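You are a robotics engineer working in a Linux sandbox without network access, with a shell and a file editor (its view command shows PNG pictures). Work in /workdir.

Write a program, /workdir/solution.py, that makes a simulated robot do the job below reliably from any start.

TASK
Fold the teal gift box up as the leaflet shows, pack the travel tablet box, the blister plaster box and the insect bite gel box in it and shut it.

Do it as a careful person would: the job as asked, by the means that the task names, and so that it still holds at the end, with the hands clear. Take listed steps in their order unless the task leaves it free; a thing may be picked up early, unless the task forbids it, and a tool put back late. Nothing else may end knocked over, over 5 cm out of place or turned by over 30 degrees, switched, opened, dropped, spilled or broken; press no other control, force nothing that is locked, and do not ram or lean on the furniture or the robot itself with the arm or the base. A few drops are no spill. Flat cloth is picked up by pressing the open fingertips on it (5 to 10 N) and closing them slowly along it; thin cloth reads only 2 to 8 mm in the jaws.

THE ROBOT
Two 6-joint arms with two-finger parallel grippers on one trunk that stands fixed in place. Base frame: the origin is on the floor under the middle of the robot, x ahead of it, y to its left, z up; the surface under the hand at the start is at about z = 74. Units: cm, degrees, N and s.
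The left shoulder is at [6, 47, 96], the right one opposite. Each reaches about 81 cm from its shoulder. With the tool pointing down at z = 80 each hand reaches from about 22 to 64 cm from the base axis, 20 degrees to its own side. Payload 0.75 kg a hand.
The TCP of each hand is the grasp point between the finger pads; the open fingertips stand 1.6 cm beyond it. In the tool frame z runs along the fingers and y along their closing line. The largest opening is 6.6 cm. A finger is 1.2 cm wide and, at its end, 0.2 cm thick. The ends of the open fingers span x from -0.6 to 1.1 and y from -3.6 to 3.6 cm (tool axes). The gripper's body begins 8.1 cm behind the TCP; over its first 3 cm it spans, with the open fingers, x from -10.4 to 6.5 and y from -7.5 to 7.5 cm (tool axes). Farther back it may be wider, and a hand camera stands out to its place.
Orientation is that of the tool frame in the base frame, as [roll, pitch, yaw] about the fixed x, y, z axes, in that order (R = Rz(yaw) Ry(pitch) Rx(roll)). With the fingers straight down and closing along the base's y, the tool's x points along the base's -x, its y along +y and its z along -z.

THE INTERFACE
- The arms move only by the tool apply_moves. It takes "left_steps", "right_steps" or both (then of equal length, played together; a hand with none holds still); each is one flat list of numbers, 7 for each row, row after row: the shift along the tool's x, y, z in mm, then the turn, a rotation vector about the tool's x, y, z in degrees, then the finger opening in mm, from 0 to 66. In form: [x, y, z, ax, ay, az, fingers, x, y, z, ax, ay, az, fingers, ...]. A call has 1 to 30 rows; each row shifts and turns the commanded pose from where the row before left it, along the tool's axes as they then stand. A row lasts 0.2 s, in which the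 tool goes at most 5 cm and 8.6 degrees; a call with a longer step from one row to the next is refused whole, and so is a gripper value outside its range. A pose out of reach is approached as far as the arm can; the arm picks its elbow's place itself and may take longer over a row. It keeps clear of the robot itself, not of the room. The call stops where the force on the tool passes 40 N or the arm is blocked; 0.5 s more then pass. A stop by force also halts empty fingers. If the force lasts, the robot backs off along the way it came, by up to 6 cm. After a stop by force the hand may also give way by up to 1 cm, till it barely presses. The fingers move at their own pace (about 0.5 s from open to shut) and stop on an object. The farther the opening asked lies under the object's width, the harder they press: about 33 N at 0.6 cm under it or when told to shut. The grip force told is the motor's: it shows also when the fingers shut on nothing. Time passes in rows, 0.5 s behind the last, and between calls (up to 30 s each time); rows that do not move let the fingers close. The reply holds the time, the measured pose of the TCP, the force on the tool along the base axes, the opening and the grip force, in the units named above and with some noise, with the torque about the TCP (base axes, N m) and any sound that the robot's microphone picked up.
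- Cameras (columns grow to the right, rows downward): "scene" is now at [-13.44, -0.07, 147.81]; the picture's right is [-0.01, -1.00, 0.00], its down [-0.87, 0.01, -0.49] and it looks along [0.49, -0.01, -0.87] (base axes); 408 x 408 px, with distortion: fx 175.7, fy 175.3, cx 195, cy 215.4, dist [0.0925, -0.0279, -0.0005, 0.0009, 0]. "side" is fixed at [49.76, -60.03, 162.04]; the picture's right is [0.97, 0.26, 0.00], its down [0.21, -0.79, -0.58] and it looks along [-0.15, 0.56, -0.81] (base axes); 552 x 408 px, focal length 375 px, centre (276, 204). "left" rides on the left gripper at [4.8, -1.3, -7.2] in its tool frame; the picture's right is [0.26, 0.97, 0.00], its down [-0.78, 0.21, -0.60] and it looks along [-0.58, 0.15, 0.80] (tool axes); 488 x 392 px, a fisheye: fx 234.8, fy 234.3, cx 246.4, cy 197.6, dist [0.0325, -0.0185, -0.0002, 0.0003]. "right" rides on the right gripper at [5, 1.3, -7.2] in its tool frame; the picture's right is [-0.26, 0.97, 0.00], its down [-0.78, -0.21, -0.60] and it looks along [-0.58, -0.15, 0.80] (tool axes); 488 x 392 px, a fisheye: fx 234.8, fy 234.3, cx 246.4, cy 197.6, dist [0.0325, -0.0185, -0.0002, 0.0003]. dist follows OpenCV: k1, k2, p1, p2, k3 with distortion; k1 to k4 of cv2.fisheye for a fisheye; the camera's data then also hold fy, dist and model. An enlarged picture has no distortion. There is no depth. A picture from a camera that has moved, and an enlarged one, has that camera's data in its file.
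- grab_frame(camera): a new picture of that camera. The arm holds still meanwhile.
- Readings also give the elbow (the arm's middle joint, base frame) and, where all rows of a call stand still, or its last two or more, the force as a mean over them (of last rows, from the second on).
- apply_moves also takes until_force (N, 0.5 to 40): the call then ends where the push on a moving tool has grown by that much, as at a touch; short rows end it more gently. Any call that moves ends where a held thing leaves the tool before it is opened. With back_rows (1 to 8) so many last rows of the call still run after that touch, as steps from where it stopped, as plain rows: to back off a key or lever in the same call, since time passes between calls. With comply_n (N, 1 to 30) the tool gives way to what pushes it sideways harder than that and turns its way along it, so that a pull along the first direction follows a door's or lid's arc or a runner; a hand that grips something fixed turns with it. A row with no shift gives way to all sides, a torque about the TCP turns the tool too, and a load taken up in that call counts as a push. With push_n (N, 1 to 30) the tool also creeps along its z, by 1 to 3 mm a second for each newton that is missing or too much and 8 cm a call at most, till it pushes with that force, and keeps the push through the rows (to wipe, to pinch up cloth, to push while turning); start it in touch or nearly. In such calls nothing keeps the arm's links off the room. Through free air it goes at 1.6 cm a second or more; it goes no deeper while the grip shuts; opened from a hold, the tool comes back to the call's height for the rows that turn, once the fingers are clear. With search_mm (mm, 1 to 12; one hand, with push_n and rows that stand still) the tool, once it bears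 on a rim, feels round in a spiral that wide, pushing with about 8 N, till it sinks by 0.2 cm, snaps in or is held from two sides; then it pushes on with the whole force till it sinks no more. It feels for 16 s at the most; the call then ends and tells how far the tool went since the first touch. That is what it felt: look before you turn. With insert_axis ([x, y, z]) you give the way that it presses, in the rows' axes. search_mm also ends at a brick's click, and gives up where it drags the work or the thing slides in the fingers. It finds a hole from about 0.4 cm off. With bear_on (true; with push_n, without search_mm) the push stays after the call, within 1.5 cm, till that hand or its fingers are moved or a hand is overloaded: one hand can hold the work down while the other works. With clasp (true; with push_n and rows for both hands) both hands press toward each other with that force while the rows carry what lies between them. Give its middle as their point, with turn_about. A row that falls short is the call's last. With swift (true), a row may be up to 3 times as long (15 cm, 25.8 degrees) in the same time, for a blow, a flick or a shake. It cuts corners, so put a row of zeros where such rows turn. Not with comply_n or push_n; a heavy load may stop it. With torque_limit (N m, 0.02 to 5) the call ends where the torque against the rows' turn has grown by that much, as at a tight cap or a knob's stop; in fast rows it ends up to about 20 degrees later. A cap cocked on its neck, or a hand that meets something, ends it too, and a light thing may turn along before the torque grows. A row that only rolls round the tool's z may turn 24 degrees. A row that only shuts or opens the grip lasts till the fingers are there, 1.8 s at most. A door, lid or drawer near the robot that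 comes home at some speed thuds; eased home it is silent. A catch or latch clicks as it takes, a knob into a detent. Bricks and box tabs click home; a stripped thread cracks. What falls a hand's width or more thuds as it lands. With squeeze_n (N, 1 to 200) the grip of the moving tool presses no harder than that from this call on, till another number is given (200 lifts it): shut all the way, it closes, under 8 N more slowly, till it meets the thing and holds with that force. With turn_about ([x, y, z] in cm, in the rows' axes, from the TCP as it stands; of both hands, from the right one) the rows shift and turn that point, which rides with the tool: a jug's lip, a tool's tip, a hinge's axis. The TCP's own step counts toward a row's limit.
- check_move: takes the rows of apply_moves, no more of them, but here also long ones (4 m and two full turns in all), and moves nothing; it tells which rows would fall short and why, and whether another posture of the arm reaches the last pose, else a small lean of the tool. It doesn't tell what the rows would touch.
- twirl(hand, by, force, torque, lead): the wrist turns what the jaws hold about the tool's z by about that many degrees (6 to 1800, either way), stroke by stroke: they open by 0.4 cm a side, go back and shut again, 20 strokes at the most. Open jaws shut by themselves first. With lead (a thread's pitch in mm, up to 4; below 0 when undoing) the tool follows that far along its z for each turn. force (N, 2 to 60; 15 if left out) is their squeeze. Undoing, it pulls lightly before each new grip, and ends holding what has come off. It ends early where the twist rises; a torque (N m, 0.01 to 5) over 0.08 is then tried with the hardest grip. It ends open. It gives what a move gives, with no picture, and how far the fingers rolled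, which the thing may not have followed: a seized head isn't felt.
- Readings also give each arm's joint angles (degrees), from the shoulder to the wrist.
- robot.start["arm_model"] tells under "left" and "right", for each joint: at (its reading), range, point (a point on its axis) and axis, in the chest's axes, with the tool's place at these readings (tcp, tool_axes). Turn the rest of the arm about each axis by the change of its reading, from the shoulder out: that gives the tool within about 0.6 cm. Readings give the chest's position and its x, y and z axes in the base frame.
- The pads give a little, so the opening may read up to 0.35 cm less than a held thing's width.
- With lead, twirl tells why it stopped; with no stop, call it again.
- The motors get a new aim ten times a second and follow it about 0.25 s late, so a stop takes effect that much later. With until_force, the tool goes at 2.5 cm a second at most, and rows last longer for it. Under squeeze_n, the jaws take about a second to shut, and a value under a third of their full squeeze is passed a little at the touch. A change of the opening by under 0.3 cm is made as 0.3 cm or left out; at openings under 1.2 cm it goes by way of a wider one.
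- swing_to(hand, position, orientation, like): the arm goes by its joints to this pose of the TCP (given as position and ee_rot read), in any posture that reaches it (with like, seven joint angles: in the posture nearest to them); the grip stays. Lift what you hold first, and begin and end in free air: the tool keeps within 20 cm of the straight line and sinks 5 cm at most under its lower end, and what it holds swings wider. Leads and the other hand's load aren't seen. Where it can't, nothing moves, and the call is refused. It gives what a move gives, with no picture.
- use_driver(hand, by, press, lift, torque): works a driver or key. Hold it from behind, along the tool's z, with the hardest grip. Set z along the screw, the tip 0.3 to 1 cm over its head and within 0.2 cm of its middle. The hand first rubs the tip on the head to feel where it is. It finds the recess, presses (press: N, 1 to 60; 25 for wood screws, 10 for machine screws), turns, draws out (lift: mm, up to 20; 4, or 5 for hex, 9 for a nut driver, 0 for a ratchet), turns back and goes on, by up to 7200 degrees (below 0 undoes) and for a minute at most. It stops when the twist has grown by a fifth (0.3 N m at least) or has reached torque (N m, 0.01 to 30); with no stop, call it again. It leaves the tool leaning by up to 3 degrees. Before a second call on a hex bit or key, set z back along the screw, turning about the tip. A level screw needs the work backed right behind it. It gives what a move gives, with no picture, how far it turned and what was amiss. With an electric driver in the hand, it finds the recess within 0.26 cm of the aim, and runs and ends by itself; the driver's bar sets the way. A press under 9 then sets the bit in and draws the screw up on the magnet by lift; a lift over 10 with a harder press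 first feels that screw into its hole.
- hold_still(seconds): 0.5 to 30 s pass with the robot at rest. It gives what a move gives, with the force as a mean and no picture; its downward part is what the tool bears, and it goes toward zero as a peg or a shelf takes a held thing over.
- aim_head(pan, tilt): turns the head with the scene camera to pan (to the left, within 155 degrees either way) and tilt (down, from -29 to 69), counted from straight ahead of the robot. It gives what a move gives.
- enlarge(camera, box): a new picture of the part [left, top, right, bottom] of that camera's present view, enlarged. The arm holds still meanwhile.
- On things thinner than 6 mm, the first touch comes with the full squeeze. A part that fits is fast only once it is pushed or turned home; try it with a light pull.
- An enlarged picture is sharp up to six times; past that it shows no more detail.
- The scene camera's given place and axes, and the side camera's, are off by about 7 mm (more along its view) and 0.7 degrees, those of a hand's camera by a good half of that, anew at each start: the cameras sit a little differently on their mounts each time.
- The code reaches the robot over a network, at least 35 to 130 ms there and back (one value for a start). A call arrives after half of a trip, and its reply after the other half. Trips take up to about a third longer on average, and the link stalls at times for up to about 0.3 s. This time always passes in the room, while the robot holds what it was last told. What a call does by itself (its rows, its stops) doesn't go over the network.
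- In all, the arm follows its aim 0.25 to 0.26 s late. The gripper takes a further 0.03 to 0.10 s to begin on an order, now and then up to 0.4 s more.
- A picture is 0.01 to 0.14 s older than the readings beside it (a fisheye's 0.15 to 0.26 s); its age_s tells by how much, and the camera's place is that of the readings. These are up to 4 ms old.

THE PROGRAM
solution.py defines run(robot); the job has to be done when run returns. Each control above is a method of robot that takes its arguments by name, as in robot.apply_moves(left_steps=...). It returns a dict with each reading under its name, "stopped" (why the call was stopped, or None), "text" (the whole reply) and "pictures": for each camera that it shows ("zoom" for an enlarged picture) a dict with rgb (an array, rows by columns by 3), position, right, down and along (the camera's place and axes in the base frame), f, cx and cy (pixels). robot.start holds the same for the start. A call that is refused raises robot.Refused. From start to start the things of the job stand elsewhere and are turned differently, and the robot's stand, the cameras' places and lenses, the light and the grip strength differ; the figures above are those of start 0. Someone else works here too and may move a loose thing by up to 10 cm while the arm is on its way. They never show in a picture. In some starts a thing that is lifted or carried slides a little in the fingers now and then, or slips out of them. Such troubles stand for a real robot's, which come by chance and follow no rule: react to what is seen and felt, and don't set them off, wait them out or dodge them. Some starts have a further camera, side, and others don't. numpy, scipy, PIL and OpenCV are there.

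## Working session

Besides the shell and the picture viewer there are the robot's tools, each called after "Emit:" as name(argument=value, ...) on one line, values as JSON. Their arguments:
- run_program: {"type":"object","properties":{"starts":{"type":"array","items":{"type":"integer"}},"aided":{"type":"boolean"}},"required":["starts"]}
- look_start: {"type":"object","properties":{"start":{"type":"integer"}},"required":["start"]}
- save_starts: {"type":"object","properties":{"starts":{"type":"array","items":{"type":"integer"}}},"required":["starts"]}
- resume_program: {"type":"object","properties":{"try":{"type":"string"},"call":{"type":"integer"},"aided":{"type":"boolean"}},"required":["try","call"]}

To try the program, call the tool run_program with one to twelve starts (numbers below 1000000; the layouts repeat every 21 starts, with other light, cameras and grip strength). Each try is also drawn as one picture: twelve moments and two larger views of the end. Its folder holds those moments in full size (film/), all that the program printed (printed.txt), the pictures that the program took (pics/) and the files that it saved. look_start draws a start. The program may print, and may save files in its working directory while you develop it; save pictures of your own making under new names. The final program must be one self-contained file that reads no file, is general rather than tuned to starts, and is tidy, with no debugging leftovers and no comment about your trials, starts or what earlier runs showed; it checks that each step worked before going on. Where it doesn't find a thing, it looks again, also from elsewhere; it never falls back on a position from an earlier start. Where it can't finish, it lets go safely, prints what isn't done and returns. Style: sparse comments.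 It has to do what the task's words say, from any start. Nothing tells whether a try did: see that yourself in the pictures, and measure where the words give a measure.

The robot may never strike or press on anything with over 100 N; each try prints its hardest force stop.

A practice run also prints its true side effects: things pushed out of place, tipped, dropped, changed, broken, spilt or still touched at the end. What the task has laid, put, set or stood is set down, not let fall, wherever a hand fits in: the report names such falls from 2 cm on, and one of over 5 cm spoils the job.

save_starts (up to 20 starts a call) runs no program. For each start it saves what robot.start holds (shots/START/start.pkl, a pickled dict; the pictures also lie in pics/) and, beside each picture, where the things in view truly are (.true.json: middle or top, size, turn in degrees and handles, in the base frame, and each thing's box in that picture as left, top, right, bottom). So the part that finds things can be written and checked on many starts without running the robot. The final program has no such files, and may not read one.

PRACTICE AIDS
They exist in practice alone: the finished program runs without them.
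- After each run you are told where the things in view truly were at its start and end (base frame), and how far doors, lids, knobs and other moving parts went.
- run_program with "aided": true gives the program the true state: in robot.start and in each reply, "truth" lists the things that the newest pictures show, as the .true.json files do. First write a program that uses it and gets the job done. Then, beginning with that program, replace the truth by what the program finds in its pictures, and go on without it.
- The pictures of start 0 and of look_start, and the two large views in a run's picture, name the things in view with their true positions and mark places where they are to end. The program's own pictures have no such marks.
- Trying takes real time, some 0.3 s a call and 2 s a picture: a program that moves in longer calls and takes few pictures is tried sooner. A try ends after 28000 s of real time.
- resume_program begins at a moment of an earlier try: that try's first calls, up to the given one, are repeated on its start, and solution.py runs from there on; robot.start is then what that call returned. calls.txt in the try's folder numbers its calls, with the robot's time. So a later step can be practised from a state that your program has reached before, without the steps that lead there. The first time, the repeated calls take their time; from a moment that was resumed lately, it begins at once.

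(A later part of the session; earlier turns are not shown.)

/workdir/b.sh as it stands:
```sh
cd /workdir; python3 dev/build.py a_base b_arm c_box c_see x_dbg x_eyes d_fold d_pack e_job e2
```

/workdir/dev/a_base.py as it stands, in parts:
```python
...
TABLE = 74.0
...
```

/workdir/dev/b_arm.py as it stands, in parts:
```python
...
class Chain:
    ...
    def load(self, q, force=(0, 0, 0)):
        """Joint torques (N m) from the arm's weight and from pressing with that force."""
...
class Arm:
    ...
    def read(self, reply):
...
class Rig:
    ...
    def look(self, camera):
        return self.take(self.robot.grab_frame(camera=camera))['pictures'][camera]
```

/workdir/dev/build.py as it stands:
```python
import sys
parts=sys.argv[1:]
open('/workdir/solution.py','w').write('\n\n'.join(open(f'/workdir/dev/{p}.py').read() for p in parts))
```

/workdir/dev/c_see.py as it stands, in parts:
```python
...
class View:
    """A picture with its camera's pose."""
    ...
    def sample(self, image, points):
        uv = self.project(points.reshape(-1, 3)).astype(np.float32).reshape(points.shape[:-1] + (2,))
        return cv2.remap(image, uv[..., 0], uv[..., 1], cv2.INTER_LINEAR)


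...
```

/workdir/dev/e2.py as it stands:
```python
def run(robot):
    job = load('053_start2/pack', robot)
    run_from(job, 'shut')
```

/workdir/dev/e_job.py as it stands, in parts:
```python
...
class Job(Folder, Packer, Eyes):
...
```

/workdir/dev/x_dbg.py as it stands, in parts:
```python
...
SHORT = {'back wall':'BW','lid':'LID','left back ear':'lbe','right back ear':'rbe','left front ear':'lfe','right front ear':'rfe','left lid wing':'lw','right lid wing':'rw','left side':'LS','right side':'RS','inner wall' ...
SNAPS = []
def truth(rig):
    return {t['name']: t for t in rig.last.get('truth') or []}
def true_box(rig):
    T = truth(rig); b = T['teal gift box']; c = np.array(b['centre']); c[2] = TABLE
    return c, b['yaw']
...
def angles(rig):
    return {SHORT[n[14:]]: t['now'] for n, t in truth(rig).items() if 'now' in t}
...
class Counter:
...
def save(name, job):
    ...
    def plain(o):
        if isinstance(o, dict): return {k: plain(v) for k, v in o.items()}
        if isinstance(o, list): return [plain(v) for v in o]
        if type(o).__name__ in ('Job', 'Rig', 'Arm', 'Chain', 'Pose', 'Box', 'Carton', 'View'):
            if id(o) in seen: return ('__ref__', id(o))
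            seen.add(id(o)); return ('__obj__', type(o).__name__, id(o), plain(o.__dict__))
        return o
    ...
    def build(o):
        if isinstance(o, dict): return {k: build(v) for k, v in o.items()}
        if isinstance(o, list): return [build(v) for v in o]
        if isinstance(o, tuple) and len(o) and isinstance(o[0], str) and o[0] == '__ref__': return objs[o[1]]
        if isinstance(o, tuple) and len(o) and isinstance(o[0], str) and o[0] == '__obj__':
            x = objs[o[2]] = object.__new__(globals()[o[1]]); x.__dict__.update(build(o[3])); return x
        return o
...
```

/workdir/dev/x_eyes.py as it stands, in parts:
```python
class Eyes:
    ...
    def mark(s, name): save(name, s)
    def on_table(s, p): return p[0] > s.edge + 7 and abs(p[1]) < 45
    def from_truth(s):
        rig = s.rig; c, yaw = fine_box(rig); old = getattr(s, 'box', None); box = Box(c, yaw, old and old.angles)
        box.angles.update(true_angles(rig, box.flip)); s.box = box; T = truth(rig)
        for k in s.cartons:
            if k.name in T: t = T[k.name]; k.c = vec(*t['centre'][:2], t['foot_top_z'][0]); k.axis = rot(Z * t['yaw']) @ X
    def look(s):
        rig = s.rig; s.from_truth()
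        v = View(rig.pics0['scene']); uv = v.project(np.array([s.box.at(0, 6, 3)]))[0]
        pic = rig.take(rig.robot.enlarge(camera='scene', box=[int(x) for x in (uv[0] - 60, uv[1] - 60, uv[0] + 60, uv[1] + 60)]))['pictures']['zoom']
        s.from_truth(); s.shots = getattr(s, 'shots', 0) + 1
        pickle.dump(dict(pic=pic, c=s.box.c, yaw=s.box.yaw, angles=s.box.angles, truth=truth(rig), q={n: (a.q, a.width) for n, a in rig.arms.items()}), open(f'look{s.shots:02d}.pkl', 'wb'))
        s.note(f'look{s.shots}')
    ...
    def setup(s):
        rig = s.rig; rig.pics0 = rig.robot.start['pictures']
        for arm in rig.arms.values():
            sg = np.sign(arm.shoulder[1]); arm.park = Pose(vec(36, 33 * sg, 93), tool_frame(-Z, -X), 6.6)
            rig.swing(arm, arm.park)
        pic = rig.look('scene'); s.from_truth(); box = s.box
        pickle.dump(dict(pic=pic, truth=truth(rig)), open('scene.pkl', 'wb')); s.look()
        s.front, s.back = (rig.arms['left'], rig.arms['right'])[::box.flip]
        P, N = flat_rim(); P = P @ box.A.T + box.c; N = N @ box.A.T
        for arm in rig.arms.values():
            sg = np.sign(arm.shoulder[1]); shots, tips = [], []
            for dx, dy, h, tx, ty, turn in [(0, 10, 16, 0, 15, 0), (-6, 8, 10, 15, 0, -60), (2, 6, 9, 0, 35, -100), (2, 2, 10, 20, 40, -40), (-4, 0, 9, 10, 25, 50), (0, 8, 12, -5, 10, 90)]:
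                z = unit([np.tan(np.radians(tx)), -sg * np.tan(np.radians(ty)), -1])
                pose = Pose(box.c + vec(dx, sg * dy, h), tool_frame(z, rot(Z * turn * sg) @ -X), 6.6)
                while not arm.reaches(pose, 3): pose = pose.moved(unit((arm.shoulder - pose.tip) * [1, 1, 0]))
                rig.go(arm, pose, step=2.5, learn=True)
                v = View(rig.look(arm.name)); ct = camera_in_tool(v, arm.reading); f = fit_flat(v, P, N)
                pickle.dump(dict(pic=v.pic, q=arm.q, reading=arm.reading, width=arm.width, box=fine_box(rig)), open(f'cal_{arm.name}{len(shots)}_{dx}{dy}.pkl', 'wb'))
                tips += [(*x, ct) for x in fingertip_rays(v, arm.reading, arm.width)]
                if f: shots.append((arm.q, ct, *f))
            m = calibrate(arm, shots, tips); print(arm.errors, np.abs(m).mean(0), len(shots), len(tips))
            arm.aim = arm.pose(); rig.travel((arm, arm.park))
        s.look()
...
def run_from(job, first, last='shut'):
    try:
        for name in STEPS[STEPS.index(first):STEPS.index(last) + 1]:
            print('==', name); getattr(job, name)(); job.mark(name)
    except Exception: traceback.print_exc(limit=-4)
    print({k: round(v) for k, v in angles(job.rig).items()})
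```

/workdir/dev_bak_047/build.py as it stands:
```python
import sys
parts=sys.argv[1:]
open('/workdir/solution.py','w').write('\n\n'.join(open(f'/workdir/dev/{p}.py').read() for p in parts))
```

```bash
cd /workdir && cat dev/d_pack.py dev/e_job.py dev/e2.py dev/harness.py
```

```text
# ---------------------------------------------------------------- moves on the cartons

LEAN = 22


def gripping(point, axis, width):
    """Jaws across a carton that lies along that axis, the hand leaning back toward the axis."""
    return Pose(point + Z * (0.55 + 0.49 * sin(LEAN)), tool_frame(-Z * cos(LEAN) - axis * sin(LEAN), axis), width)


class Packer:
    """The moves that shift the cartons."""

    def nearer_arm(self, carton):
        return min(self.rig.arms.values(), key=lambda a: np.linalg.norm(a.shoulder - carton.c))

    def grasp(self, arm, carton):
        axes = sorted((carton.axis, -carton.axis), key=lambda a: a @ (carton.c - arm.shoulder))
        poses = (gripping(carton.c, axis, 6.6) for axis in axes)
        return next((p for p in poses if arm.reaches(p, 3) and arm.reaches(p.moved(7 * Z), 3)), None)

    def pull_in(self, arm, carton):
        """Draws a far carton toward the arm with a fingertip on its top."""
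        top = carton.c + Z * carton.size[2]
        way = unit((arm.shoulder - top) * [1, 1, 0]) * max(4, np.linalg.norm((arm.shoulder - top)[:2]) - 56)
        poses = track(arm, [top + t * way for t in np.linspace(0, 1, 4)])
        if not poses:
            raise Failed('the %s is out of reach' % carton.name)
        self.hover(arm, poses[0], 7)
        self.confirm_carton(arm, carton)
        self.rub({arm: poses}, 7)

    def pick(self, arm, carton):
        rig, pose = self.rig, self.grasp(arm, carton)
        self.hover(arm, pose, 8)
        self.confirm_carton(arm, carton)
        pose = self.grasp(arm, carton) or pose
        rig.go(arm, pose.moved(2.5 * Z), learn=True)
        rig.settle(arm)
        rig.go(arm, pose, step=0.6, learn=True)
        for _ in range(4):
            before = arm.width
            rig.go(arm, *[pose.moved(width=0)] * 3, step=0.5, squeeze_n=10)
            if before - arm.width < 0.1:
                break
        self.note('picked w=%s g=%s' % (arm.width, rig.last[arm.name + '_gripper_force']), arm)
        if not self.grips(arm, carton):
            rig.go(arm, pose, pose, pose, squeeze_n=200)
            raise Stopped('the %s is not in the jaws' % carton.name)

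    def grips(self, arm, carton):
        return -0.6 < arm.width - carton.size[1] < 0.4

    def check_grip(self, arm, carton):
        if not self.grips(arm, carton):
            raise Stopped('the %s is not in the jaws' % carton.name)

    def put(self, arm, carton, point, axis, height):
        rig, pose = self.rig, gripping(point, axis, 0)
        self.hover(arm, pose, height)
        self.check_grip(arm, carton)
        rig.go(arm, pose.moved(2.5 * Z), learn=True)
        rig.settle(arm)
        self.check_grip(arm, carton)
        rig.go(arm, pose, pose.moved(force=-2 * Z), step=0.6)
        self.note('put', arm)
        loose = pose.moved(width=carton.size[1] + 0.5)
        rig.go(arm, loose, loose, loose, loose.moved(2.5 * Z), step=0.6, squeeze_n=200)
        carton.c, carton.axis = point, axis

    def spread(self, arm, axis):
        """Opens the jaws between two cartons to make room for the third."""
        pose = gripping(self.box.at(0, 0.3, CARD), axis, 0)
        wide = pose.moved(width=4.5)
        self.rig.go(arm, arm.aim.moved(width=0), pose.moved(2.5 * Z), learn=True)
        self.rig.go(arm, pose, wide, wide, wide, wide.moved(width=3.5), wide.moved(2.5 * Z, width=3.5), step=0.5)
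# ---------------------------------------------------------------- the job

class Job(Folder, Packer, Eyes):
    def __init__(self, robot):
        self.rig = Rig(robot)
        self.cartons = [Carton('travel tablet box', (8.5, 4.0, 1.8)), Carton('blister plaster box', (9.0, 4.2, 1.7)),
                        Carton('insect bite gel box', (10.0, 3.0, 2.0))]

    def until(self, done, step, what, tries=4):
        """Repeats a step until a fresh look shows that it has worked."""
        for _ in range(tries):
            if done():
                return
            try:
                step()
            except Stopped as stop:
                self.note('STOP %s' % stop)
            self.park(*[a for a in self.rig.arms.values() if a is not self.holder])
            self.look()
        if not done():
            raise Failed(what)

    def station(self, y):
        x = np.clip(self.edge + 8.9, 42, 44.5)
        return vec(x, self.box.flip * (y + np.sign(y) * 0.45 * (x - 42)), TABLE)

    def secure(self, arm, v, lean, y):
        """Has that hand hold the base down, at the place on the table where the next folds are made."""
        if self.holder is not arm:
            self.release()
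            self.hold(arm, v, lean)
            self.holder = arm
        if np.linalg.norm(self.box.c - self.station(y)) > 2:
            self.slide(arm, self.station(y))
            self.look()

    def release(self):
        self.holder = None
        self.park(*self.rig.arms.values())
        self.look()

    def zone(self):
        """The part of the table that the blank and the hands sweep."""
        box = self.box
        goals = [box.placed(self.station(y), 90 + 90 * box.flip) for y in (-7, 3)]
        points = [b.at(u, v, 0) for b, m in zip([box] + goals, (0, 0.5, 4.5))
                  for u in (-13.5 - m / 2, 13.5 + m / 2) for v in (-18 - m, 31 + m)]
        return cv2.convexHull(np.float32(points)[:, :2].copy())

    def in_way(self, carton):
        return any(cv2.pointPolygonTest(self.zone(), p[:2].tolist(), True) > -0.5 for p in carton.corners())

    def free_spot(self, arm, carton):
        others = [c.c for c in self.cartons if c is not carton]
        spots = sorted((vec(x, y, TABLE) for x in range(30, 66, 2) for y in range(-60, 61, 2)),
                       key=lambda p: np.linalg.norm(p - carton.c))
        for spot in spots:
            if (30 < np.linalg.norm((spot - arm.shoulder)[:2]) < 57 and self.on_table(spot)
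                    and cv2.pointPolygonTest(self.zone(), spot[:2].tolist(), True) < -4.5
                    and all(np.linalg.norm(spot - p) > 11.5 for p in others)):
                return spot
        raise Failed('there is no free place for the %s' % carton.name)

    def set_aside(self, carton):
        arm = self.nearer_arm(carton)
        if not self.grasp(arm, carton):
            return self.pull_in(arm, carton)
        spot = self.free_spot(arm, carton)
        self.pick(arm, carton)
        self.put(arm, carton, spot, -X, 4.5)

    def make_room(self):
        def out_of_way(carton):
            return not self.in_way(carton) and self.grasp(self.nearer_arm(carton), carton)

        for carton in self.cartons:
            self.until(lambda: out_of_way(carton), lambda: self.set_aside(carton), 'moving the %s aside' % carton.name)

    def centre_blank(self):
        goal = self.box.placed(self.station(-7), 90 + 90 * self.box.flip)
        self.until(lambda: np.linalg.norm(self.box.c - goal.c) < 1.5 and abs(wrap(self.box.yaw - goal.yaw)) < 4,
                   lambda: self.drag(goal), 'centring the blank', 7)

    def angle(self, *hinge):
        return self.box.angles[hinge if len(hinge) > 1 else hinge[0]]

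    def fold_sides(self):
        def fold(side):
            self.secure(self.front, -1.8, 42, -7)
            lean = 27 if side < 0 else 16
            if self.angle('side', side) > 5 or self.prise(self.back, self.side_crease(side, 8.65, 3.8, lean), 4.8):
                self.push(self.back, self.side_crease(side, 8.65, 3.3, lean), 4.8, 175, 15, 6, 2)

        for side in (-1, 1):
            self.until(lambda: self.angle('side', side) > 84, lambda: fold(side), 'folding a side up')

    def fold_ears(self):
        def fold(side, end):
            if end > 0:
                self.secure(self.front, -1.8, 42, -7)
            else:
                self.secure(self.back, 4, 42, 3)
            self.sweep_ear(self.back if end > 0 else self.front, side, end)

        for end in (1, -1):
            for side in (-1, 1):
                self.until(lambda: self.angle('ear', side, end) > 84, lambda: fold(side, end), 'folding an ear in')
            self.mark('ears%d' % end)

    def fold_front(self):
        def fold():
            self.secure(self.back, 4, 42, 3)
            for side in (-1, 1):
                if self.angle('side', side) < 82:
                    self.nudge(self.front, side)
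            if self.angle('inner') + self.angle('top') > 12 or self.prise(self.front, self.front_crease(-13.15), 4.5, 54):
                self.roll_front(self.front)

        self.until(lambda: self.angle('inner') + self.angle('top') > 170, fold, 'rolling the front wall into its slots')

    def lid_raised(self):
        return self.angle('back') + self.angle('lid') > 21

    def fold_back(self):
        def fold():
            self.secure(self.front, 1, 28, 3)
            if self.angle('flap') > 15 or self.prise(self.back, self.back_crease(26.77), 3.9, 56):
                self.look()
                self.swing_back(self.back, 87, 36)
                self.let_go(self.back)

        self.until(self.lid_raised, fold, 'folding the back wall up')

    def fold_lid(self):
        def wing(side):
            lean = 22 if side < 0 else 10
            if self.angle('wing', side) > 5 or self.prise(self.back, self.side_crease(side, 8.2, 21.5, lean), 4.1):
                self.push(self.back, self.side_crease(side, 8.2, 22, lean + 5), 4.1, 183, 12, 4)

        self.lay_back(self.back)
        self.note('laid', self.back)
        self.hold_lid(self.front)
        self.note('lidheld', self.front)
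        self.park(self.back)
        self.look()
        self.mark('laid')
        for side in (-1, 1):
            self.until(lambda: self.angle('wing', side) > 88, lambda: wing(side), 'bending a wing')
        self.until(lambda: self.angle('flap') > 40, lambda: self.push(self.back, self.back_crease(26.77), 3.9, 98, 18, 3),
                   'bending the flap')
        self.rig.go(self.front, self.front.aim.moved(force=0 * Z), self.front.aim.moved(self.box.dir(0, -2, 6), force=0 * Z), step=0.6)
        self.release()
        self.mark('bent')
        self.until(self.lid_raised, self.raise_lid, 'raising the lid again')

    def raise_lid(self):
        self.anchor(self.front)
        self.swing_back(self.back, 80, 33)
        self.let_go(self.back)

    def inside(self, carton):
        return np.all(np.abs((carton.corners() - self.box.at(0, 0.3, 0)) @ self.box.A)[:, :2] < (7.8, 6.6))

    def pack(self):
        def pack(carton, u):
            arm = self.nearer_arm(carton)
            if not self.grasp(arm, carton):
                return self.pull_in(arm, carton)
            axis = self.box.dir(0, 1 if arm is self.back else -1, 0)
            self.pick(arm, carton)
            self.put(arm, carton, self.box.at(u, 0.3, CARD), axis, 19 if arm is self.back else 8)
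            if u < 0:
                self.spread(arm, axis)
            self.clear(arm, height=19)

        for carton, u in zip(self.cartons, (3.3, -3.3, 0)):
            self.until(lambda: self.inside(carton), lambda: pack(carton, u), 'packing the ' + carton.name)

    def shut(self):
        def lower():
            self.anchor(self.front)
            self.lower_lid()
            self.tuck_flap()

        self.until(lambda: self.angle('back') + self.angle('lid') > 168, lower, 'tucking the lid in', 2)
        self.press_rim()
        self.release()
def run(robot):
    job = load('053_start2/pack', robot)
    run_from(job, 'shut')
"""Kinematic dry run: reach margins and clearances."""
import pickle, sys
from scipy.spatial import cKDTree
exec(''.join(open(f'/workdir/dev/{p}.py').read() + '\n' for p in ('a_base', 'b_arm', 'c_box', 'c_see', 'd_fold')))
np.set_printoptions(precision=1, suppress=True, linewidth=200)
START = pickle.load(open('/workdir/shots/0/start.pkl', 'rb'))
def slab(x, y, z, d=0.9):
    g = [np.linspace(a, b, max(2, int(abs(b - a) / d) + 1)) for a, b in (x, y, z)]
    P = np.stack(np.meshgrid(*g, indexing='ij'), -1); m = np.ones(P.shape[:3], bool); m[1:-1, 1:-1, 1:-1] = False
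    return P[m]
def body(name):
    s = 1 if name == 'right' else -1
    return np.vstack([slab((-2, 2.5), (-7.5, 7.5), (-11, -8.1)), slab((3.8, 6.5), (s * 1.3 - 2.3, s * 1.3 + 2.3), (-10, -6.5)), slab((-11.3, -6), (-2.2, 2.2), (-14, -9)),
                      slab((-6, 3), (-2.5, 2.5), (-22, -11), 1.3)])
def fingers(w):
    P = []
    for d in np.arange(0, 9.7, 0.5):
        for s in (1, -1):
            x0, x1 = max(0.05 - 0.39 * d, -2.3), min(1.03 + 0.21 * d, 2.3)
            for x in np.linspace(x0, x1, 4):
                for y in (0.07 + 0.12 * d, 0.17 + 0.49 * min(d, 4.7)): P.append((x, s * (w / 2 + y), 1.6 - d))
    return np.array(P)
BODY = {n: body(n) for n in ('left', 'right')}
def cloud(arm, pose, q):
    o = pose.tip - pose.R @ TIP; P = arm.true.links(q)[3]
    fore = np.array([P[2] + t * (P[4] - P[2]) + d for t in np.linspace(0, 1, 16) for d in np.vstack([np.eye(3), -np.eye(3)]) * 3])
    return fingers(pose.width) @ pose.R.T + o, np.vstack([BODY[arm.name] @ pose.R.T + o, fore])
class DryRig(Rig):
    def __init__(s):
        s.arms = {n: Arm(n, START) for n in ('left', 'right')}; s.log = []; s.rows = 0
    def play(s, queue, options): s.rows += len(next(iter(queue.values()))) + 3
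    def settle(s, *a, **k): pass
    def move(s, paths, step=2.0, learn=False, **o):
        at = {a: a.aim for a in s.arms.values()}; q = {a: a.q for a in at}
        Rig.move(s, paths, step, False, **o)
        for goals in zip(*paths.values()):
            start = dict(at)
            for t in (0.34, 0.67, 1):
                for a, g in zip(paths, goals):
                    at[a] = start[a].blend(g, t); q[a] = a.solve(at[a], q[a])
                s.log.append((dict(at), dict(q), list(paths)))
        for a in paths: a.q = q[a]; a.width = 9
class Dry(Folder):
    def __init__(s, c, yaw):
        s.rig = DryRig(); s.box = Box(c, yaw); s.edge = 30; s.card = np.zeros((1, 3))
        s.front, s.back = (s.rig.arms['left'], s.rig.arms['right'])[::s.box.flip]
        for a in s.rig.arms.values():
            a.aim = a.park = Pose(vec(36, 33 * np.sign(a.shoulder[1]), 93), tool_frame(-Z, -X), 6.6); a.q = a.solve(a.aim)
    def note(s, *a): pass
    def report(s, tag):
        log, s.rig.log = s.rig.log, []; out = f'{tag:12s} {s.rig.rows * 0.2:4.0f}s'; s.rig.rows = 0
        gap, low, card, fing = 99, 99, 99, 99; T = cKDTree(s.card)
        for at, q, moving in log:
            C = {a: cloud(a, at[a], q[a]) for a in at}; A, B = (np.vstack(c) for c in C.values())
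            gap = min(gap, cKDTree(A).query(B, distance_upper_bound=12)[0].min())
            for a in moving:
                low = min(low, C[a][1][:, 2].min() - TABLE); card = min(card, T.query(C[a][1])[0].min()); fing = min(fing, T.query(C[a][0])[0].min())
        for a in s.rig.arms.values():
            Q = np.array([q[a] for _, q, m in log if a in m])
            if len(Q): out += f' | {a.name[0]} q2<{Q[:, 1].max():.0f} q4[{Q[:, 3].min():.0f},{Q[:, 3].max():.0f}] q5[{Q[:, 4].min():.0f},{Q[:, 4].max():.0f}] q6[{Q[:, 5].min():.0f},{Q[:, 5].max():.0f}]'
        print(out, f'| hands {gap:.1f} low {low:.1f} body-card {card:.1f} finger-card {fing:.1f}')
    def attempt(s, tag, f, *a, **k):
        try: f(*a, **k)
        except Failed as e: print('   FAILED', tag, e)
        s.report(tag)
    def walls(s, *slabs):
        s.card = np.vstack([slab(*x, d=0.5) for x in slabs]) @ s.box.A.T + s.box.c
```

```bash
cd /workdir && python3 -c "
import json,glob
d=json.load(open(glob.glob('shots/10/pics/*scene.true.json')[0]))
print(type(d)); 
for t in (d if isinstance(d,list) else d.get('things',[])): print(t)
"; ls shots/10 shots/10/pics; ls runs/056_start2 runs/053_start2 | head -80
```

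```text
<class 'dict'>
{'name': 'teal gift box', 'centre': [48.0, -17.0, 74.1], 'size': [17.3, 15.3, 0.3], 'yaw': -4.0, 'tilt': 0, 'foot_top_z': [74.0, 74.3], 'box': [200, 194, 229, 218]}
{'name': 'travel tablet box', 'centre': [30.6, 6.5, 74.9], 'size': [8.5, 4.0, 1.8], 'yaw': -72.0, 'tilt': 0, 'foot_top_z': [74.0, 75.8], 'box': [163, 227, 182, 241]}
{'name': 'teal gift box inside', 'top': [48.0, -16.9, 74.3], 'size': [14.6, 11.6], 'yaw': -4.0}
{'name': 'blister plaster box', 'centre': [54.8, 25.5, 74.8], 'size': [9.0, 4.2, 1.7], 'yaw': -36.0, 'tilt': 0, 'foot_top_z': [74.0, 75.7], 'box': [130, 193, 147, 207]}
{'name': 'insect bite gel box', 'centre': [42.1, -48.4, 75.0], 'size': [10.0, 3.0, 2.0], 'yaw': -82.0, 'tilt': 0, 'foot_top_z': [74.0, 76.0], 'box': [262, 204, 282, 214]}
{'name': 'teal gift box inner wall', 'centre': [47.0, -32.5, 74.1], 'handles': [[46.9, -34.1, 74.1]], 'moves': 'turns', 'axis': [-1.0, 0.07, 0.0], 'pivot': [47.1, -30.1, 74.1], 'now': 0.0, 'shut_open': [90.0, 0.0], 'box': [234, 194, 248, 217]}
{'name': 'teal gift box wall top', 'centre': [47.2, -29.8, 74.1], 'moves': 'turns', 'axis': [-1.0, 0.07, 0.0], 'pivot': [47.2, -29.5, 74.1], 'now': -0.0, 'shut_open': [90.0, 0.0], 'box': [233, 194, 239, 217]}
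{'name': 'teal gift box front wall', 'centre': [47.3, -27.1, 74.1], 'moves': 'turns', 'axis': [-1.0, 0.07, 0.0], 'pivot': [47.5, -24.7, 74.1], 'now': -0.0, 'shut_open': [90.0, 0.0], 'box': [225, 193, 238, 218]}
{'name': 'teal gift box left front ear', 'centre': [36.3, -26.5, 74.1], 'handles': [[37.1, -28.9, 74.1]], 'moves': 'turns', 'axis': [-1.0, 0.07, 0.0], 'pivot': [36.4, -23.6, 74.1], 'now': -0.0, 'shut_open': [90.0, 0.0], 'box': [229, 218, 241, 224]}
{'name': 'teal gift box right front ear', 'centre': [58.4, -28.0, 74.1], 'handles': [[57.8, -30.2, 74.1]], 'moves': 'turns', 'axis': [-1.0, 0.07, 0.0], 'pivot': [58.6, -25.1, 74.1], 'now': -0.0, 'shut_open': [90.0, 0.0], 'box': [224, 188, 234, 193]}
{'name': 'teal gift box left side', 'centre': [37.0, -16.3, 74.1], 'moves': 'turns', 'axis': [0.07, 1.0, 0.0], 'pivot': [39.4, -16.5, 74.1], 'now': 0.0, 'shut_open': [90.0, 0.0], 'box': [202, 217, 229, 225]}
{'name': 'teal gift box right side', 'centre': [59.1, -17.8, 74.1], 'moves': 'turns', 'axis': [-0.07, -1.0, 0.0], 'pivot': [56.6, -17.6, 74.1], 'now': 0.0, 'shut_open': [90.0, 0.0], 'box': [200, 188, 224, 194]}
{'name': 'teal gift box left lid wing', 'centre': [39.3, 3.5, 74.1], 'handles': [[38.1, 4.7, 74.1]], 'moves': 'turns', 'axis': [0.07, 1.0, 0.0], 'pivot': [41.2, 3.1, 74.1], 'now': 0.0, 'shut_open': [90.0, 0.0], 'box': [166, 217, 191, 224]}
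{'name': 'teal gift box left back ear', 'centre': [37.7, -6.3, 74.1], 'handles': [[38.8, -4.3, 74.1]], 'moves': 'turns', 'axis': [1.0, -0.07, 0.0], 'pivot': [37.4, -9.0, 74.1], 'now': 0.0, 'shut_open': [90.0, 0.0], 'box': [191, 218, 202, 225]}
{'name': 'teal gift box back wall', 'centre': [48.7, -7.0, 74.1], 'moves': 'turns', 'axis': [1.0, -0.07, 0.0], 'pivot': [48.5, -9.4, 74.1], 'now': -0.0, 'shut_open': [90.0, 0.0], 'box': [192, 194, 201, 218]}
{'name': 'teal gift box lid', 'centre': [49.3, 2.5, 74.1], 'moves': 'turns', 'axis': [1.0, -0.07, 0.0], 'pivot': [48.9, -4.6, 74.1], 'now': 0.0, 'shut_open': [90.0, 0.0], 'box': [166, 195, 192, 218]}
shots/10:
pics
start.pkl

shots/10/pics:
000_left.json
000_left.png
000_left.true.json
000_right.json
000_right.png
000_right.true.json
000_scene.json
000_scene.png
000_scene.true.json
000_side.json
000_side.png
000_side.true.json
runs/053_start2:
bent.pkl
calls.txt
film
film.png
fold_back.pkl
fold_lid.pkl
laid.pkl
look23.pkl
look24.pkl
look25.pkl
look26.pkl
look27.pkl
look28.pkl
look29.pkl
look30.pkl
look31.pkl
look32.pkl
look33.pkl
look34.pkl
look35.pkl
look36.pkl
look37.pkl
look38.pkl
look39.pkl
look40.pkl
look41.pkl
look42.pkl
look43.pkl
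look44.pkl
look45.pkl
look46.pkl
look47.pkl
look48.pkl
look49.pkl
look50.pkl
look51.pkl
look52.pkl
pack.pkl
pics
printed.txt
solution.py
wrist03.pkl
wrist04.pkl
wrist05.pkl

runs/056_start2:
calls.txt
film
film.png
look45.pkl
look46.pkl
look47.pkl
look48.pkl
pics
printed.txt
shut.pkl
solution.py
```

```bash
cd /workdir && mkdir -p v && cat > dev/lib.py <<'EOF'
import pickle, sys, glob, json, os
def src(*parts): return ''.join(open(f'/workdir/dev/{p}.py').read() + '\n' for p in parts)
EOF
cat > dev/t1.py <<'EOF'
exec(open('/workdir/dev/lib.py').read()); exec(src('a_base','b_arm','c_box','c_see'))
ims=[]
for s in range(21):
    st=pickle.load(open(f'/workdir/shots/{s}/start.pkl','rb')); v=View(st['pictures']['scene'])
    x,y=np.meshgrid(np.arange(95,10,-0.5),np.arange(80,-80,-0.5),indexing='ij')
    im=v.sample(v.rgb,np.stack([x,y,0*x+TABLE],-1)).astype(np.uint8)[...,::-1].copy()
    cv2.putText(im,str(s),(4,16),0,0.55,(0,0,255),2); ims.append(im)
ims+= [ims[0]*0]*3
cv2.imwrite('v/top.png',np.vstack([np.hstack(ims[i:i+4]) for i in range(0,24,4)]))
EOF
python3 dev/t1.py
```

```text
(no output)
```

View /workdir/v/top.png

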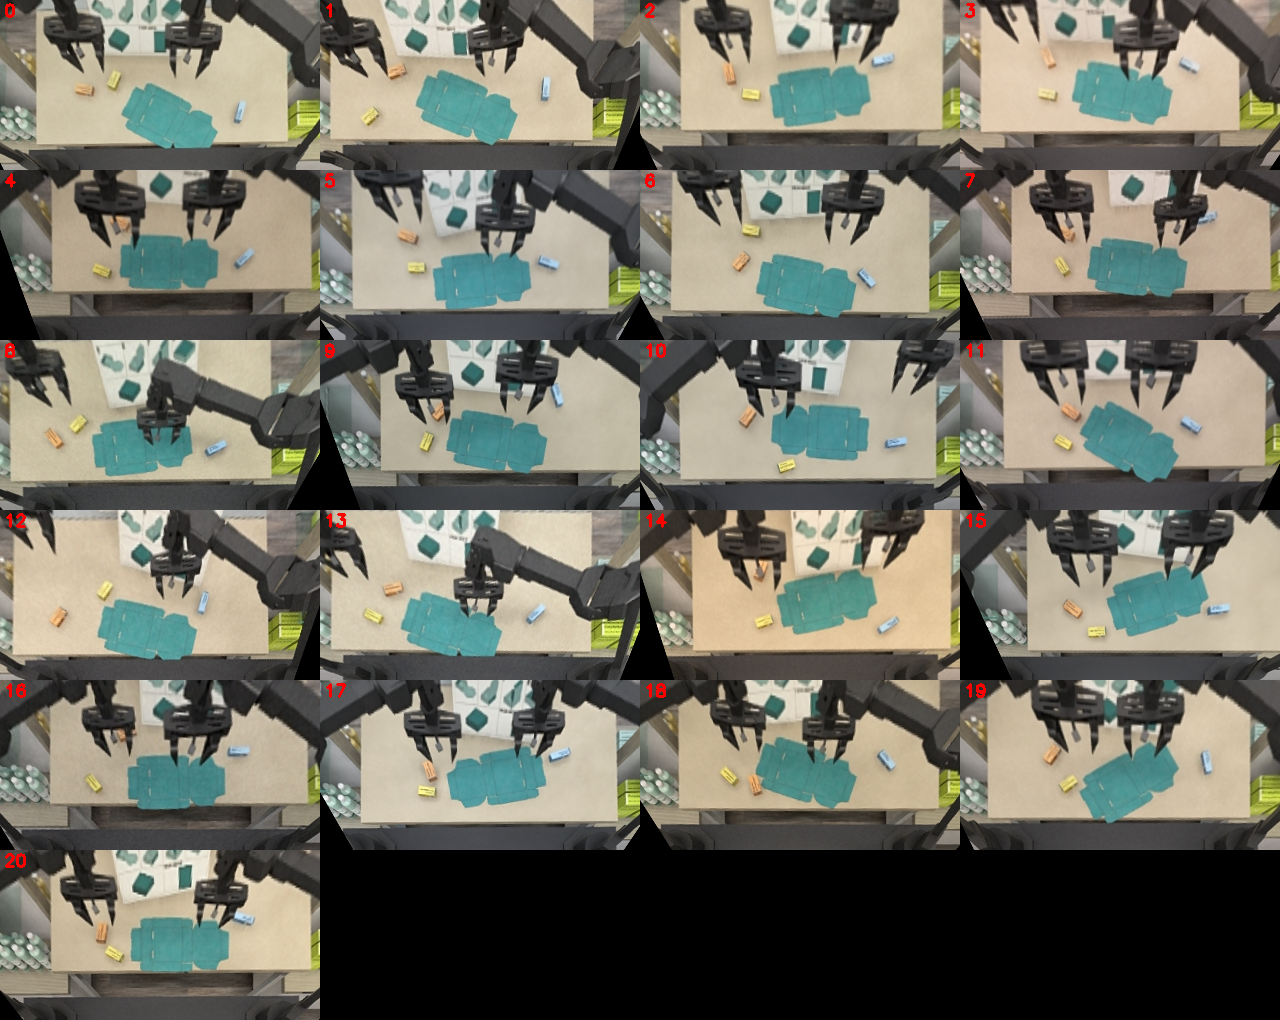

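```bash
cd /workdir && cat > dev/c_find.py <<'EOF'
# ---------------------------------------------------------------- finding things on the table

def grid(xs, ys, z=TABLE):
    x, y = np.meshgrid(xs, ys, indexing='ij')
    return np.stack([x, y, np.full_like(x, z)], -1)


def is_teal(rgb):
    total = rgb.sum(-1) + 1
    return ((rgb[..., 1] - rgb[..., 0]) / total > 0.08) & (total > 90)


def largest(mask):
    count, labels, stats, _ = cv2.connectedComponentsWithStats(mask.astype(np.uint8))
    return labels == 1 + stats[1:, 4].argmax() if count > 1 else mask


class Table:
    """The table's colour, its near edge and the bare part of its top."""
    STEP = 0.5

    def __init__(self, view):
        self.xs, self.ys = np.arange(15, 85, self.STEP), np.arange(-80, 80, self.STEP)
        points = grid(self.xs, self.ys)
        top = view.sample(view.rgb, points)
        middle = (np.abs(points[..., 0] - 48) < 11) & (np.abs(points[..., 1]) < 45)
        self.colour = np.median(top[middle & ~is_teal(top) & (top.sum(-1) > 0.6 * np.percentile(top[middle].sum(-1), 80))], 0)
        ratio = np.log((top + 3) / (self.colour + 3))
        shade = ratio.mean(-1)
        bare = (np.abs(ratio - shade[..., None]).max(-1) < 0.07) & (shade > -0.3)
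        self.top = largest(cv2.morphologyEx(bare.astype(np.uint8), cv2.MORPH_OPEN, np.ones((5, 5))))
        columns = self.top[:, np.abs(self.ys) < 40]
        self.edge = float(np.median(self.xs[columns.argmax(0)][columns.any(0)]))
        rows = self.top[(self.xs > self.edge + 3) & (self.xs < self.edge + 15)]
        self.ends = np.median(self.ys[rows.argmax(1)]), np.median(self.ys[::-1][rows[:, ::-1].argmax(1)])

    def bears(self, point, margin):
        return point[0] > self.edge + margin and self.ends[0] + margin < point[1] < self.ends[1] - margin
EOF
cat > dev/t2.py <<'EOF'
exec(open('/workdir/dev/lib.py').read()); exec(src('a_base','b_arm','c_box','c_see','c_find'))
ims=[]
for s in range(21):
    st=pickle.load(open(f'/workdir/shots/{s}/start.pkl','rb')); v=View(st['pictures']['scene'])
    t=Table(v); print(s,t.edge,t.ends,t.colour)
    im=v.sample(v.rgb,grid(t.xs,t.ys)).astype(np.uint8)[...,::-1].copy()
    im[t.top]=im[t.top]*0.6+np.array([100,0,0]); im[int((t.edge-15)*2)]=(0,0,255)
    for e in t.ends: im[:,int((e+80)*2)]=(0,0,255)
    im=im[::-1,::-1].copy()
    cv2.putText(im,str(s),(4,16),0,0.55,(0,0,255),2); ims.append(im)
ims+= [ims[0]*0]*3
cv2.imwrite('v/top.png',np.vstack([np.hstack(ims[i:i+4]) for i in range(0,24,4)]))
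EOF
python3 dev/t2.py
```

```text
0 24.0 (np.float64(-63.0), np.float64(62.5)) [206.01172 195.59375 167.84277]
1 25.5 (np.float64(-55.5), np.float64(75.5)) [213.73877 198.875   171.43164]
2 30.5 (np.float64(-70.5), np.float64(60.0)) [214.0625  197.68652 167.67676]
3 30.0 (np.float64(-59.0), np.float64(70.5)) [223.91992 203.59082 179.17041]
4 35.5 (np.float64(-75.0), np.float64(-29.0)) [179.21875 164.59619 140.1084 ]
5 52.5 (np.float64(0.5), np.float64(64.0)) [193.09473 186.09863 171.02734]
6 45.5 (np.float64(-64.0), np.float64(64.5)) [198.29102 187.875   164.9375 ]
7 57.5 (np.float64(-17.5), np.float64(54.5)) [196.1211  173.95703 152.     ]
8 55.5 (np.float64(12.0), np.float64(75.0)) [196.54688 188.20898 160.38281]
9 54.0 (np.float64(-80.0), np.float64(-13.5)) [183.5625  177.      156.54102]
10 26.0 (np.float64(-67.0), np.float64(60.0)) [194.54492 186.0625  167.0127 ]
11 59.0 (np.float64(-72.5), np.float64(32.0)) [197.06055 180.45361 160.28125]
12 42.5 (np.float64(-49.5), np.float64(73.5)) [209.91406 193.52637 167.02295]
13 52.75 (np.float64(9.0), np.float64(74.0)) [214.10156 203.5625  180.82227]
14 25.5 (np.float64(-74.5), np.float64(53.5)) [221.53125 193.83887 154.07617]
15 25.0 (np.float64(-80.0), np.float64(46.0)) [195.10156 183.2915  161.31396]
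16 33.5 (np.float64(17.0), np.float64(55.0)) [185.5625  173.51611 151.54834]
17 24.5 (np.float64(-68.0), np.float64(59.5)) [206.21875 197.1875  176.63086]
18 31.0 (np.float64(16.5), np.float64(60.5)) [196.83984 179.0039  147.2998 ]
19 26.5 (np.float64(19.5), np.float64(66.5)) [201.86523 186.43945 160.1836 ]
20 35.5 (np.float64(-74.5), np.float64(-35.0)) [202.76953 186.71875 156.82617]
```

View /workdir/v/top.png

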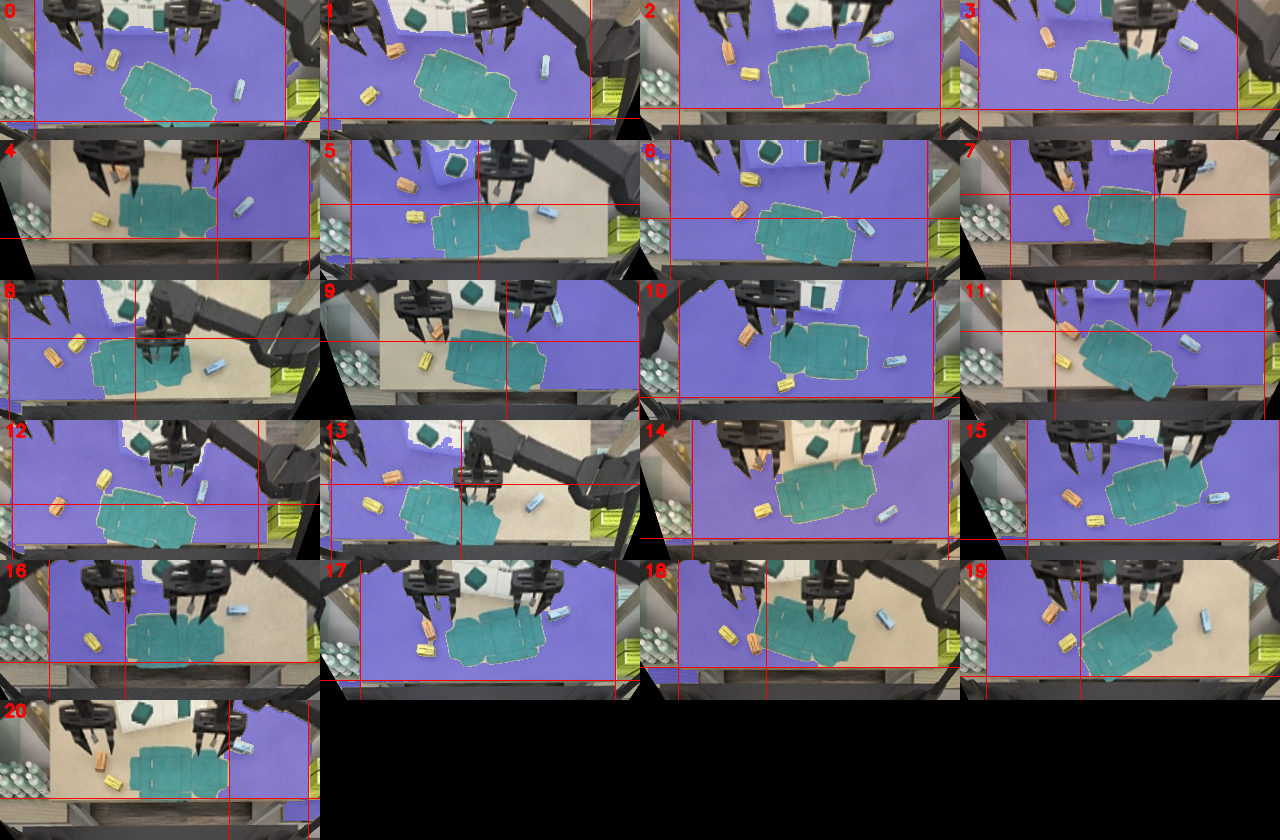

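```bash
cd /workdir && python3 - <<'EOF'
s=open('dev/c_find.py').read()
s=s.replace("""        self.top = largest(cv2.morphologyEx(bare.astype(np.uint8), cv2.MORPH_OPEN, np.ones((5, 5))))
""","""        covered = cv2.dilate(is_teal(top).astype(np.uint8), np.ones((3, 3))) & (np.abs(points[..., 1]) < 45)
        self.top = largest(cv2.morphologyEx(bare | covered, cv2.MORPH_OPEN, np.ones((5, 5))))
""")
s=s.replace("(shade > -0.3)","(shade > -0.22)")
open('dev/c_find.py','w').write(s)
EOF
python3 dev/t2.py
```

```text
0 23.5 (np.float64(-63.0), np.float64(62.0)) [206.01172 195.59375 167.84277]
1 25.5 (np.float64(-55.5), np.float64(75.0)) [213.73877 198.875   171.43164]
2 30.5 (np.float64(-70.5), np.float64(59.5)) [214.0625  197.68652 167.67676]
3 30.0 (np.float64(-59.0), np.float64(70.0)) [223.91992 203.59082 179.17041]
4 35.5 (np.float64(-75.0), np.float64(54.0)) [179.21875 164.59619 140.1084 ]
5 26.0 (np.float64(-63.5), np.float64(64.0)) [193.09473 186.09863 171.02734]
6 24.5 (np.float64(-64.0), np.float64(65.0)) [198.29102 187.875   164.9375 ]
7 34.5 (np.float64(-74.5), np.float64(54.0)) [196.1211  173.95703 152.     ]
8 25.5 (np.float64(-55.0), np.float64(75.0)) [196.54688 188.20898 160.38281]
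9 30.5 (np.float64(-80.0), np.float64(49.5)) [183.5625  177.      156.54102]
10 26.0 (np.float64(-67.0), np.float64(60.0)) [194.54492 186.0625  167.0127 ]
11 31.5 (np.float64(-72.0), np.float64(58.0)) [197.06055 180.45361 160.28125]
12 23.0 (np.float64(-53.5), np.float64(74.0)) [209.91406 193.52637 167.02295]
13 25.0 (np.float64(-54.5), np.float64(74.5)) [214.10156 203.5625  180.82227]
14 25.5 (np.float64(-74.5), np.float64(53.5)) [221.53125 193.83887 154.07617]
15 25.0 (np.float64(-80.0), np.float64(46.0)) [195.10156 183.2915  161.31396]
16 33.5 (np.float64(-73.0), np.float64(55.0)) [185.5625  173.51611 151.54834]
17 24.5 (np.float64(-68.0), np.float64(59.5)) [206.21875 197.1875  176.63086]
18 31.0 (np.float64(-69.0), np.float64(60.5)) [196.83984 179.0039  147.2998 ]
19 26.5 (np.float64(-64.0), np.float64(66.0)) [201.86523 186.43945 160.1836 ]
20 35.0 (np.float64(-74.5), np.float64(54.5)) [202.76953 186.71875 156.82617]
```

View /workdir/v/top.png

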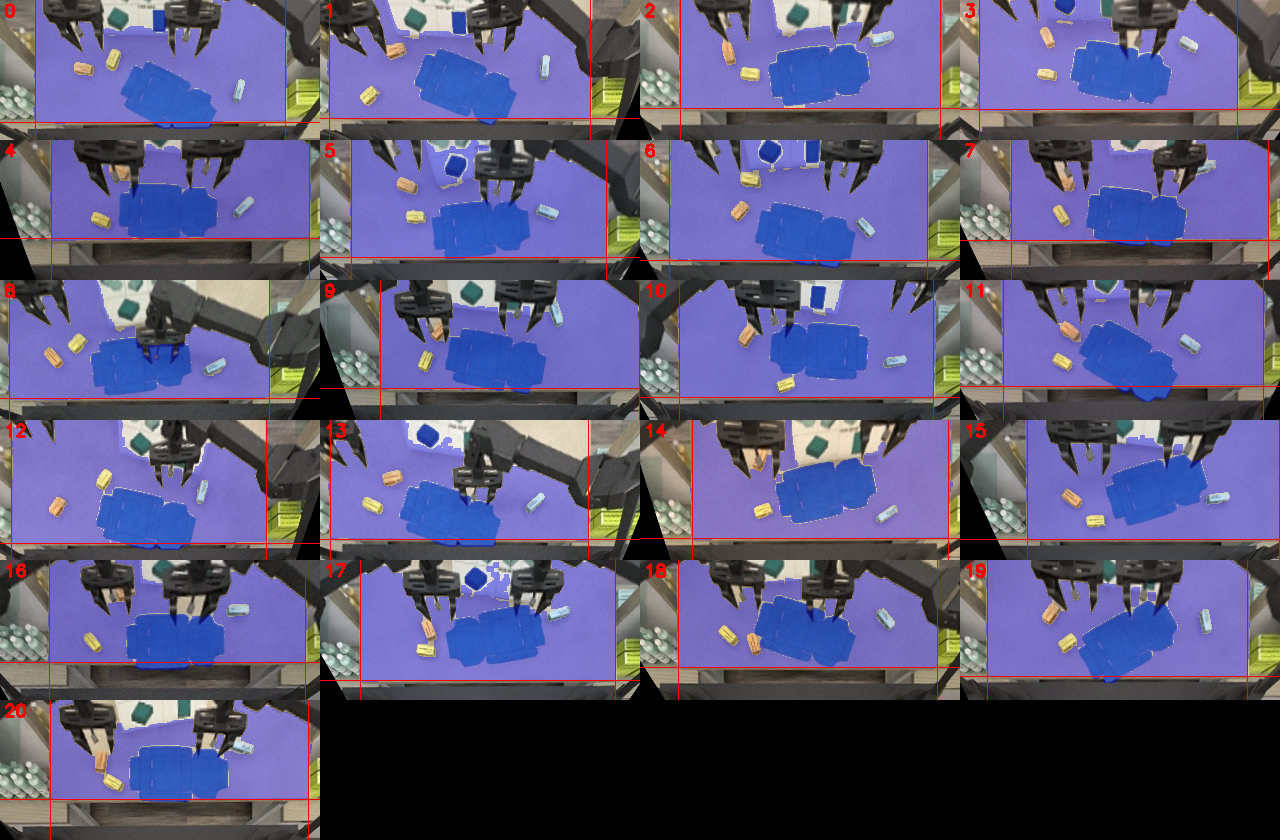

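```bash
cd /workdir && python3 - <<'EOF'
s=open('dev/x_eyes.py').read()
s=s.replace("def on_table(s, p): return p[0] > s.edge + 7 and abs(p[1]) < 45","def on_table(s, p): return s.table.bears(p, 7)")
s=s.replace("pic = rig.look('scene'); s.from_truth(); box = s.box","pic = rig.look('scene'); s.from_truth(); box = s.box; s.table = Table(View(pic)); s.edge = s.table.edge; print('edge', s.edge)")
s=s.replace("""    except Exception: traceback.print_exc(limit=-4)
    print({k: round(v) for k, v in angles(job.rig).items()})""","""    except Exception:
        print(traceback.format_exc()); real_print(name, traceback.format_exc().split('\\n')[-2])
    real_print({k: round(v) for k, v in getattr(job, 'old', {}).items()}, 'calls', job.rig.robot.n)""")
open('dev/x_eyes.py','w').write(s)
s=open('dev/x_dbg.py').read()
s=s.replace("SNAPS = []\n","""SNAPS = []
real_print = print
def print(*a):
    with open('log.txt', 'a') as f: real_print(*a, file=f)
""",1)
s=s.replace("'Carton', 'View')","'Carton', 'View', 'Table')")
open('dev/x_dbg.py','w').write(s)
open('dev/e2.py','w').write("def run(robot):\n    job = Job(Counter(robot))\n    run_from(job, 'setup')\n")
open('b.sh','w').write("cd /workdir; python3 dev/build.py a_base b_arm c_box c_see c_find x_dbg x_eyes d_fold d_pack e_job e2\n")
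EOF
sh b.sh; python3 -c "import solution"
```

```text
(no output)
```

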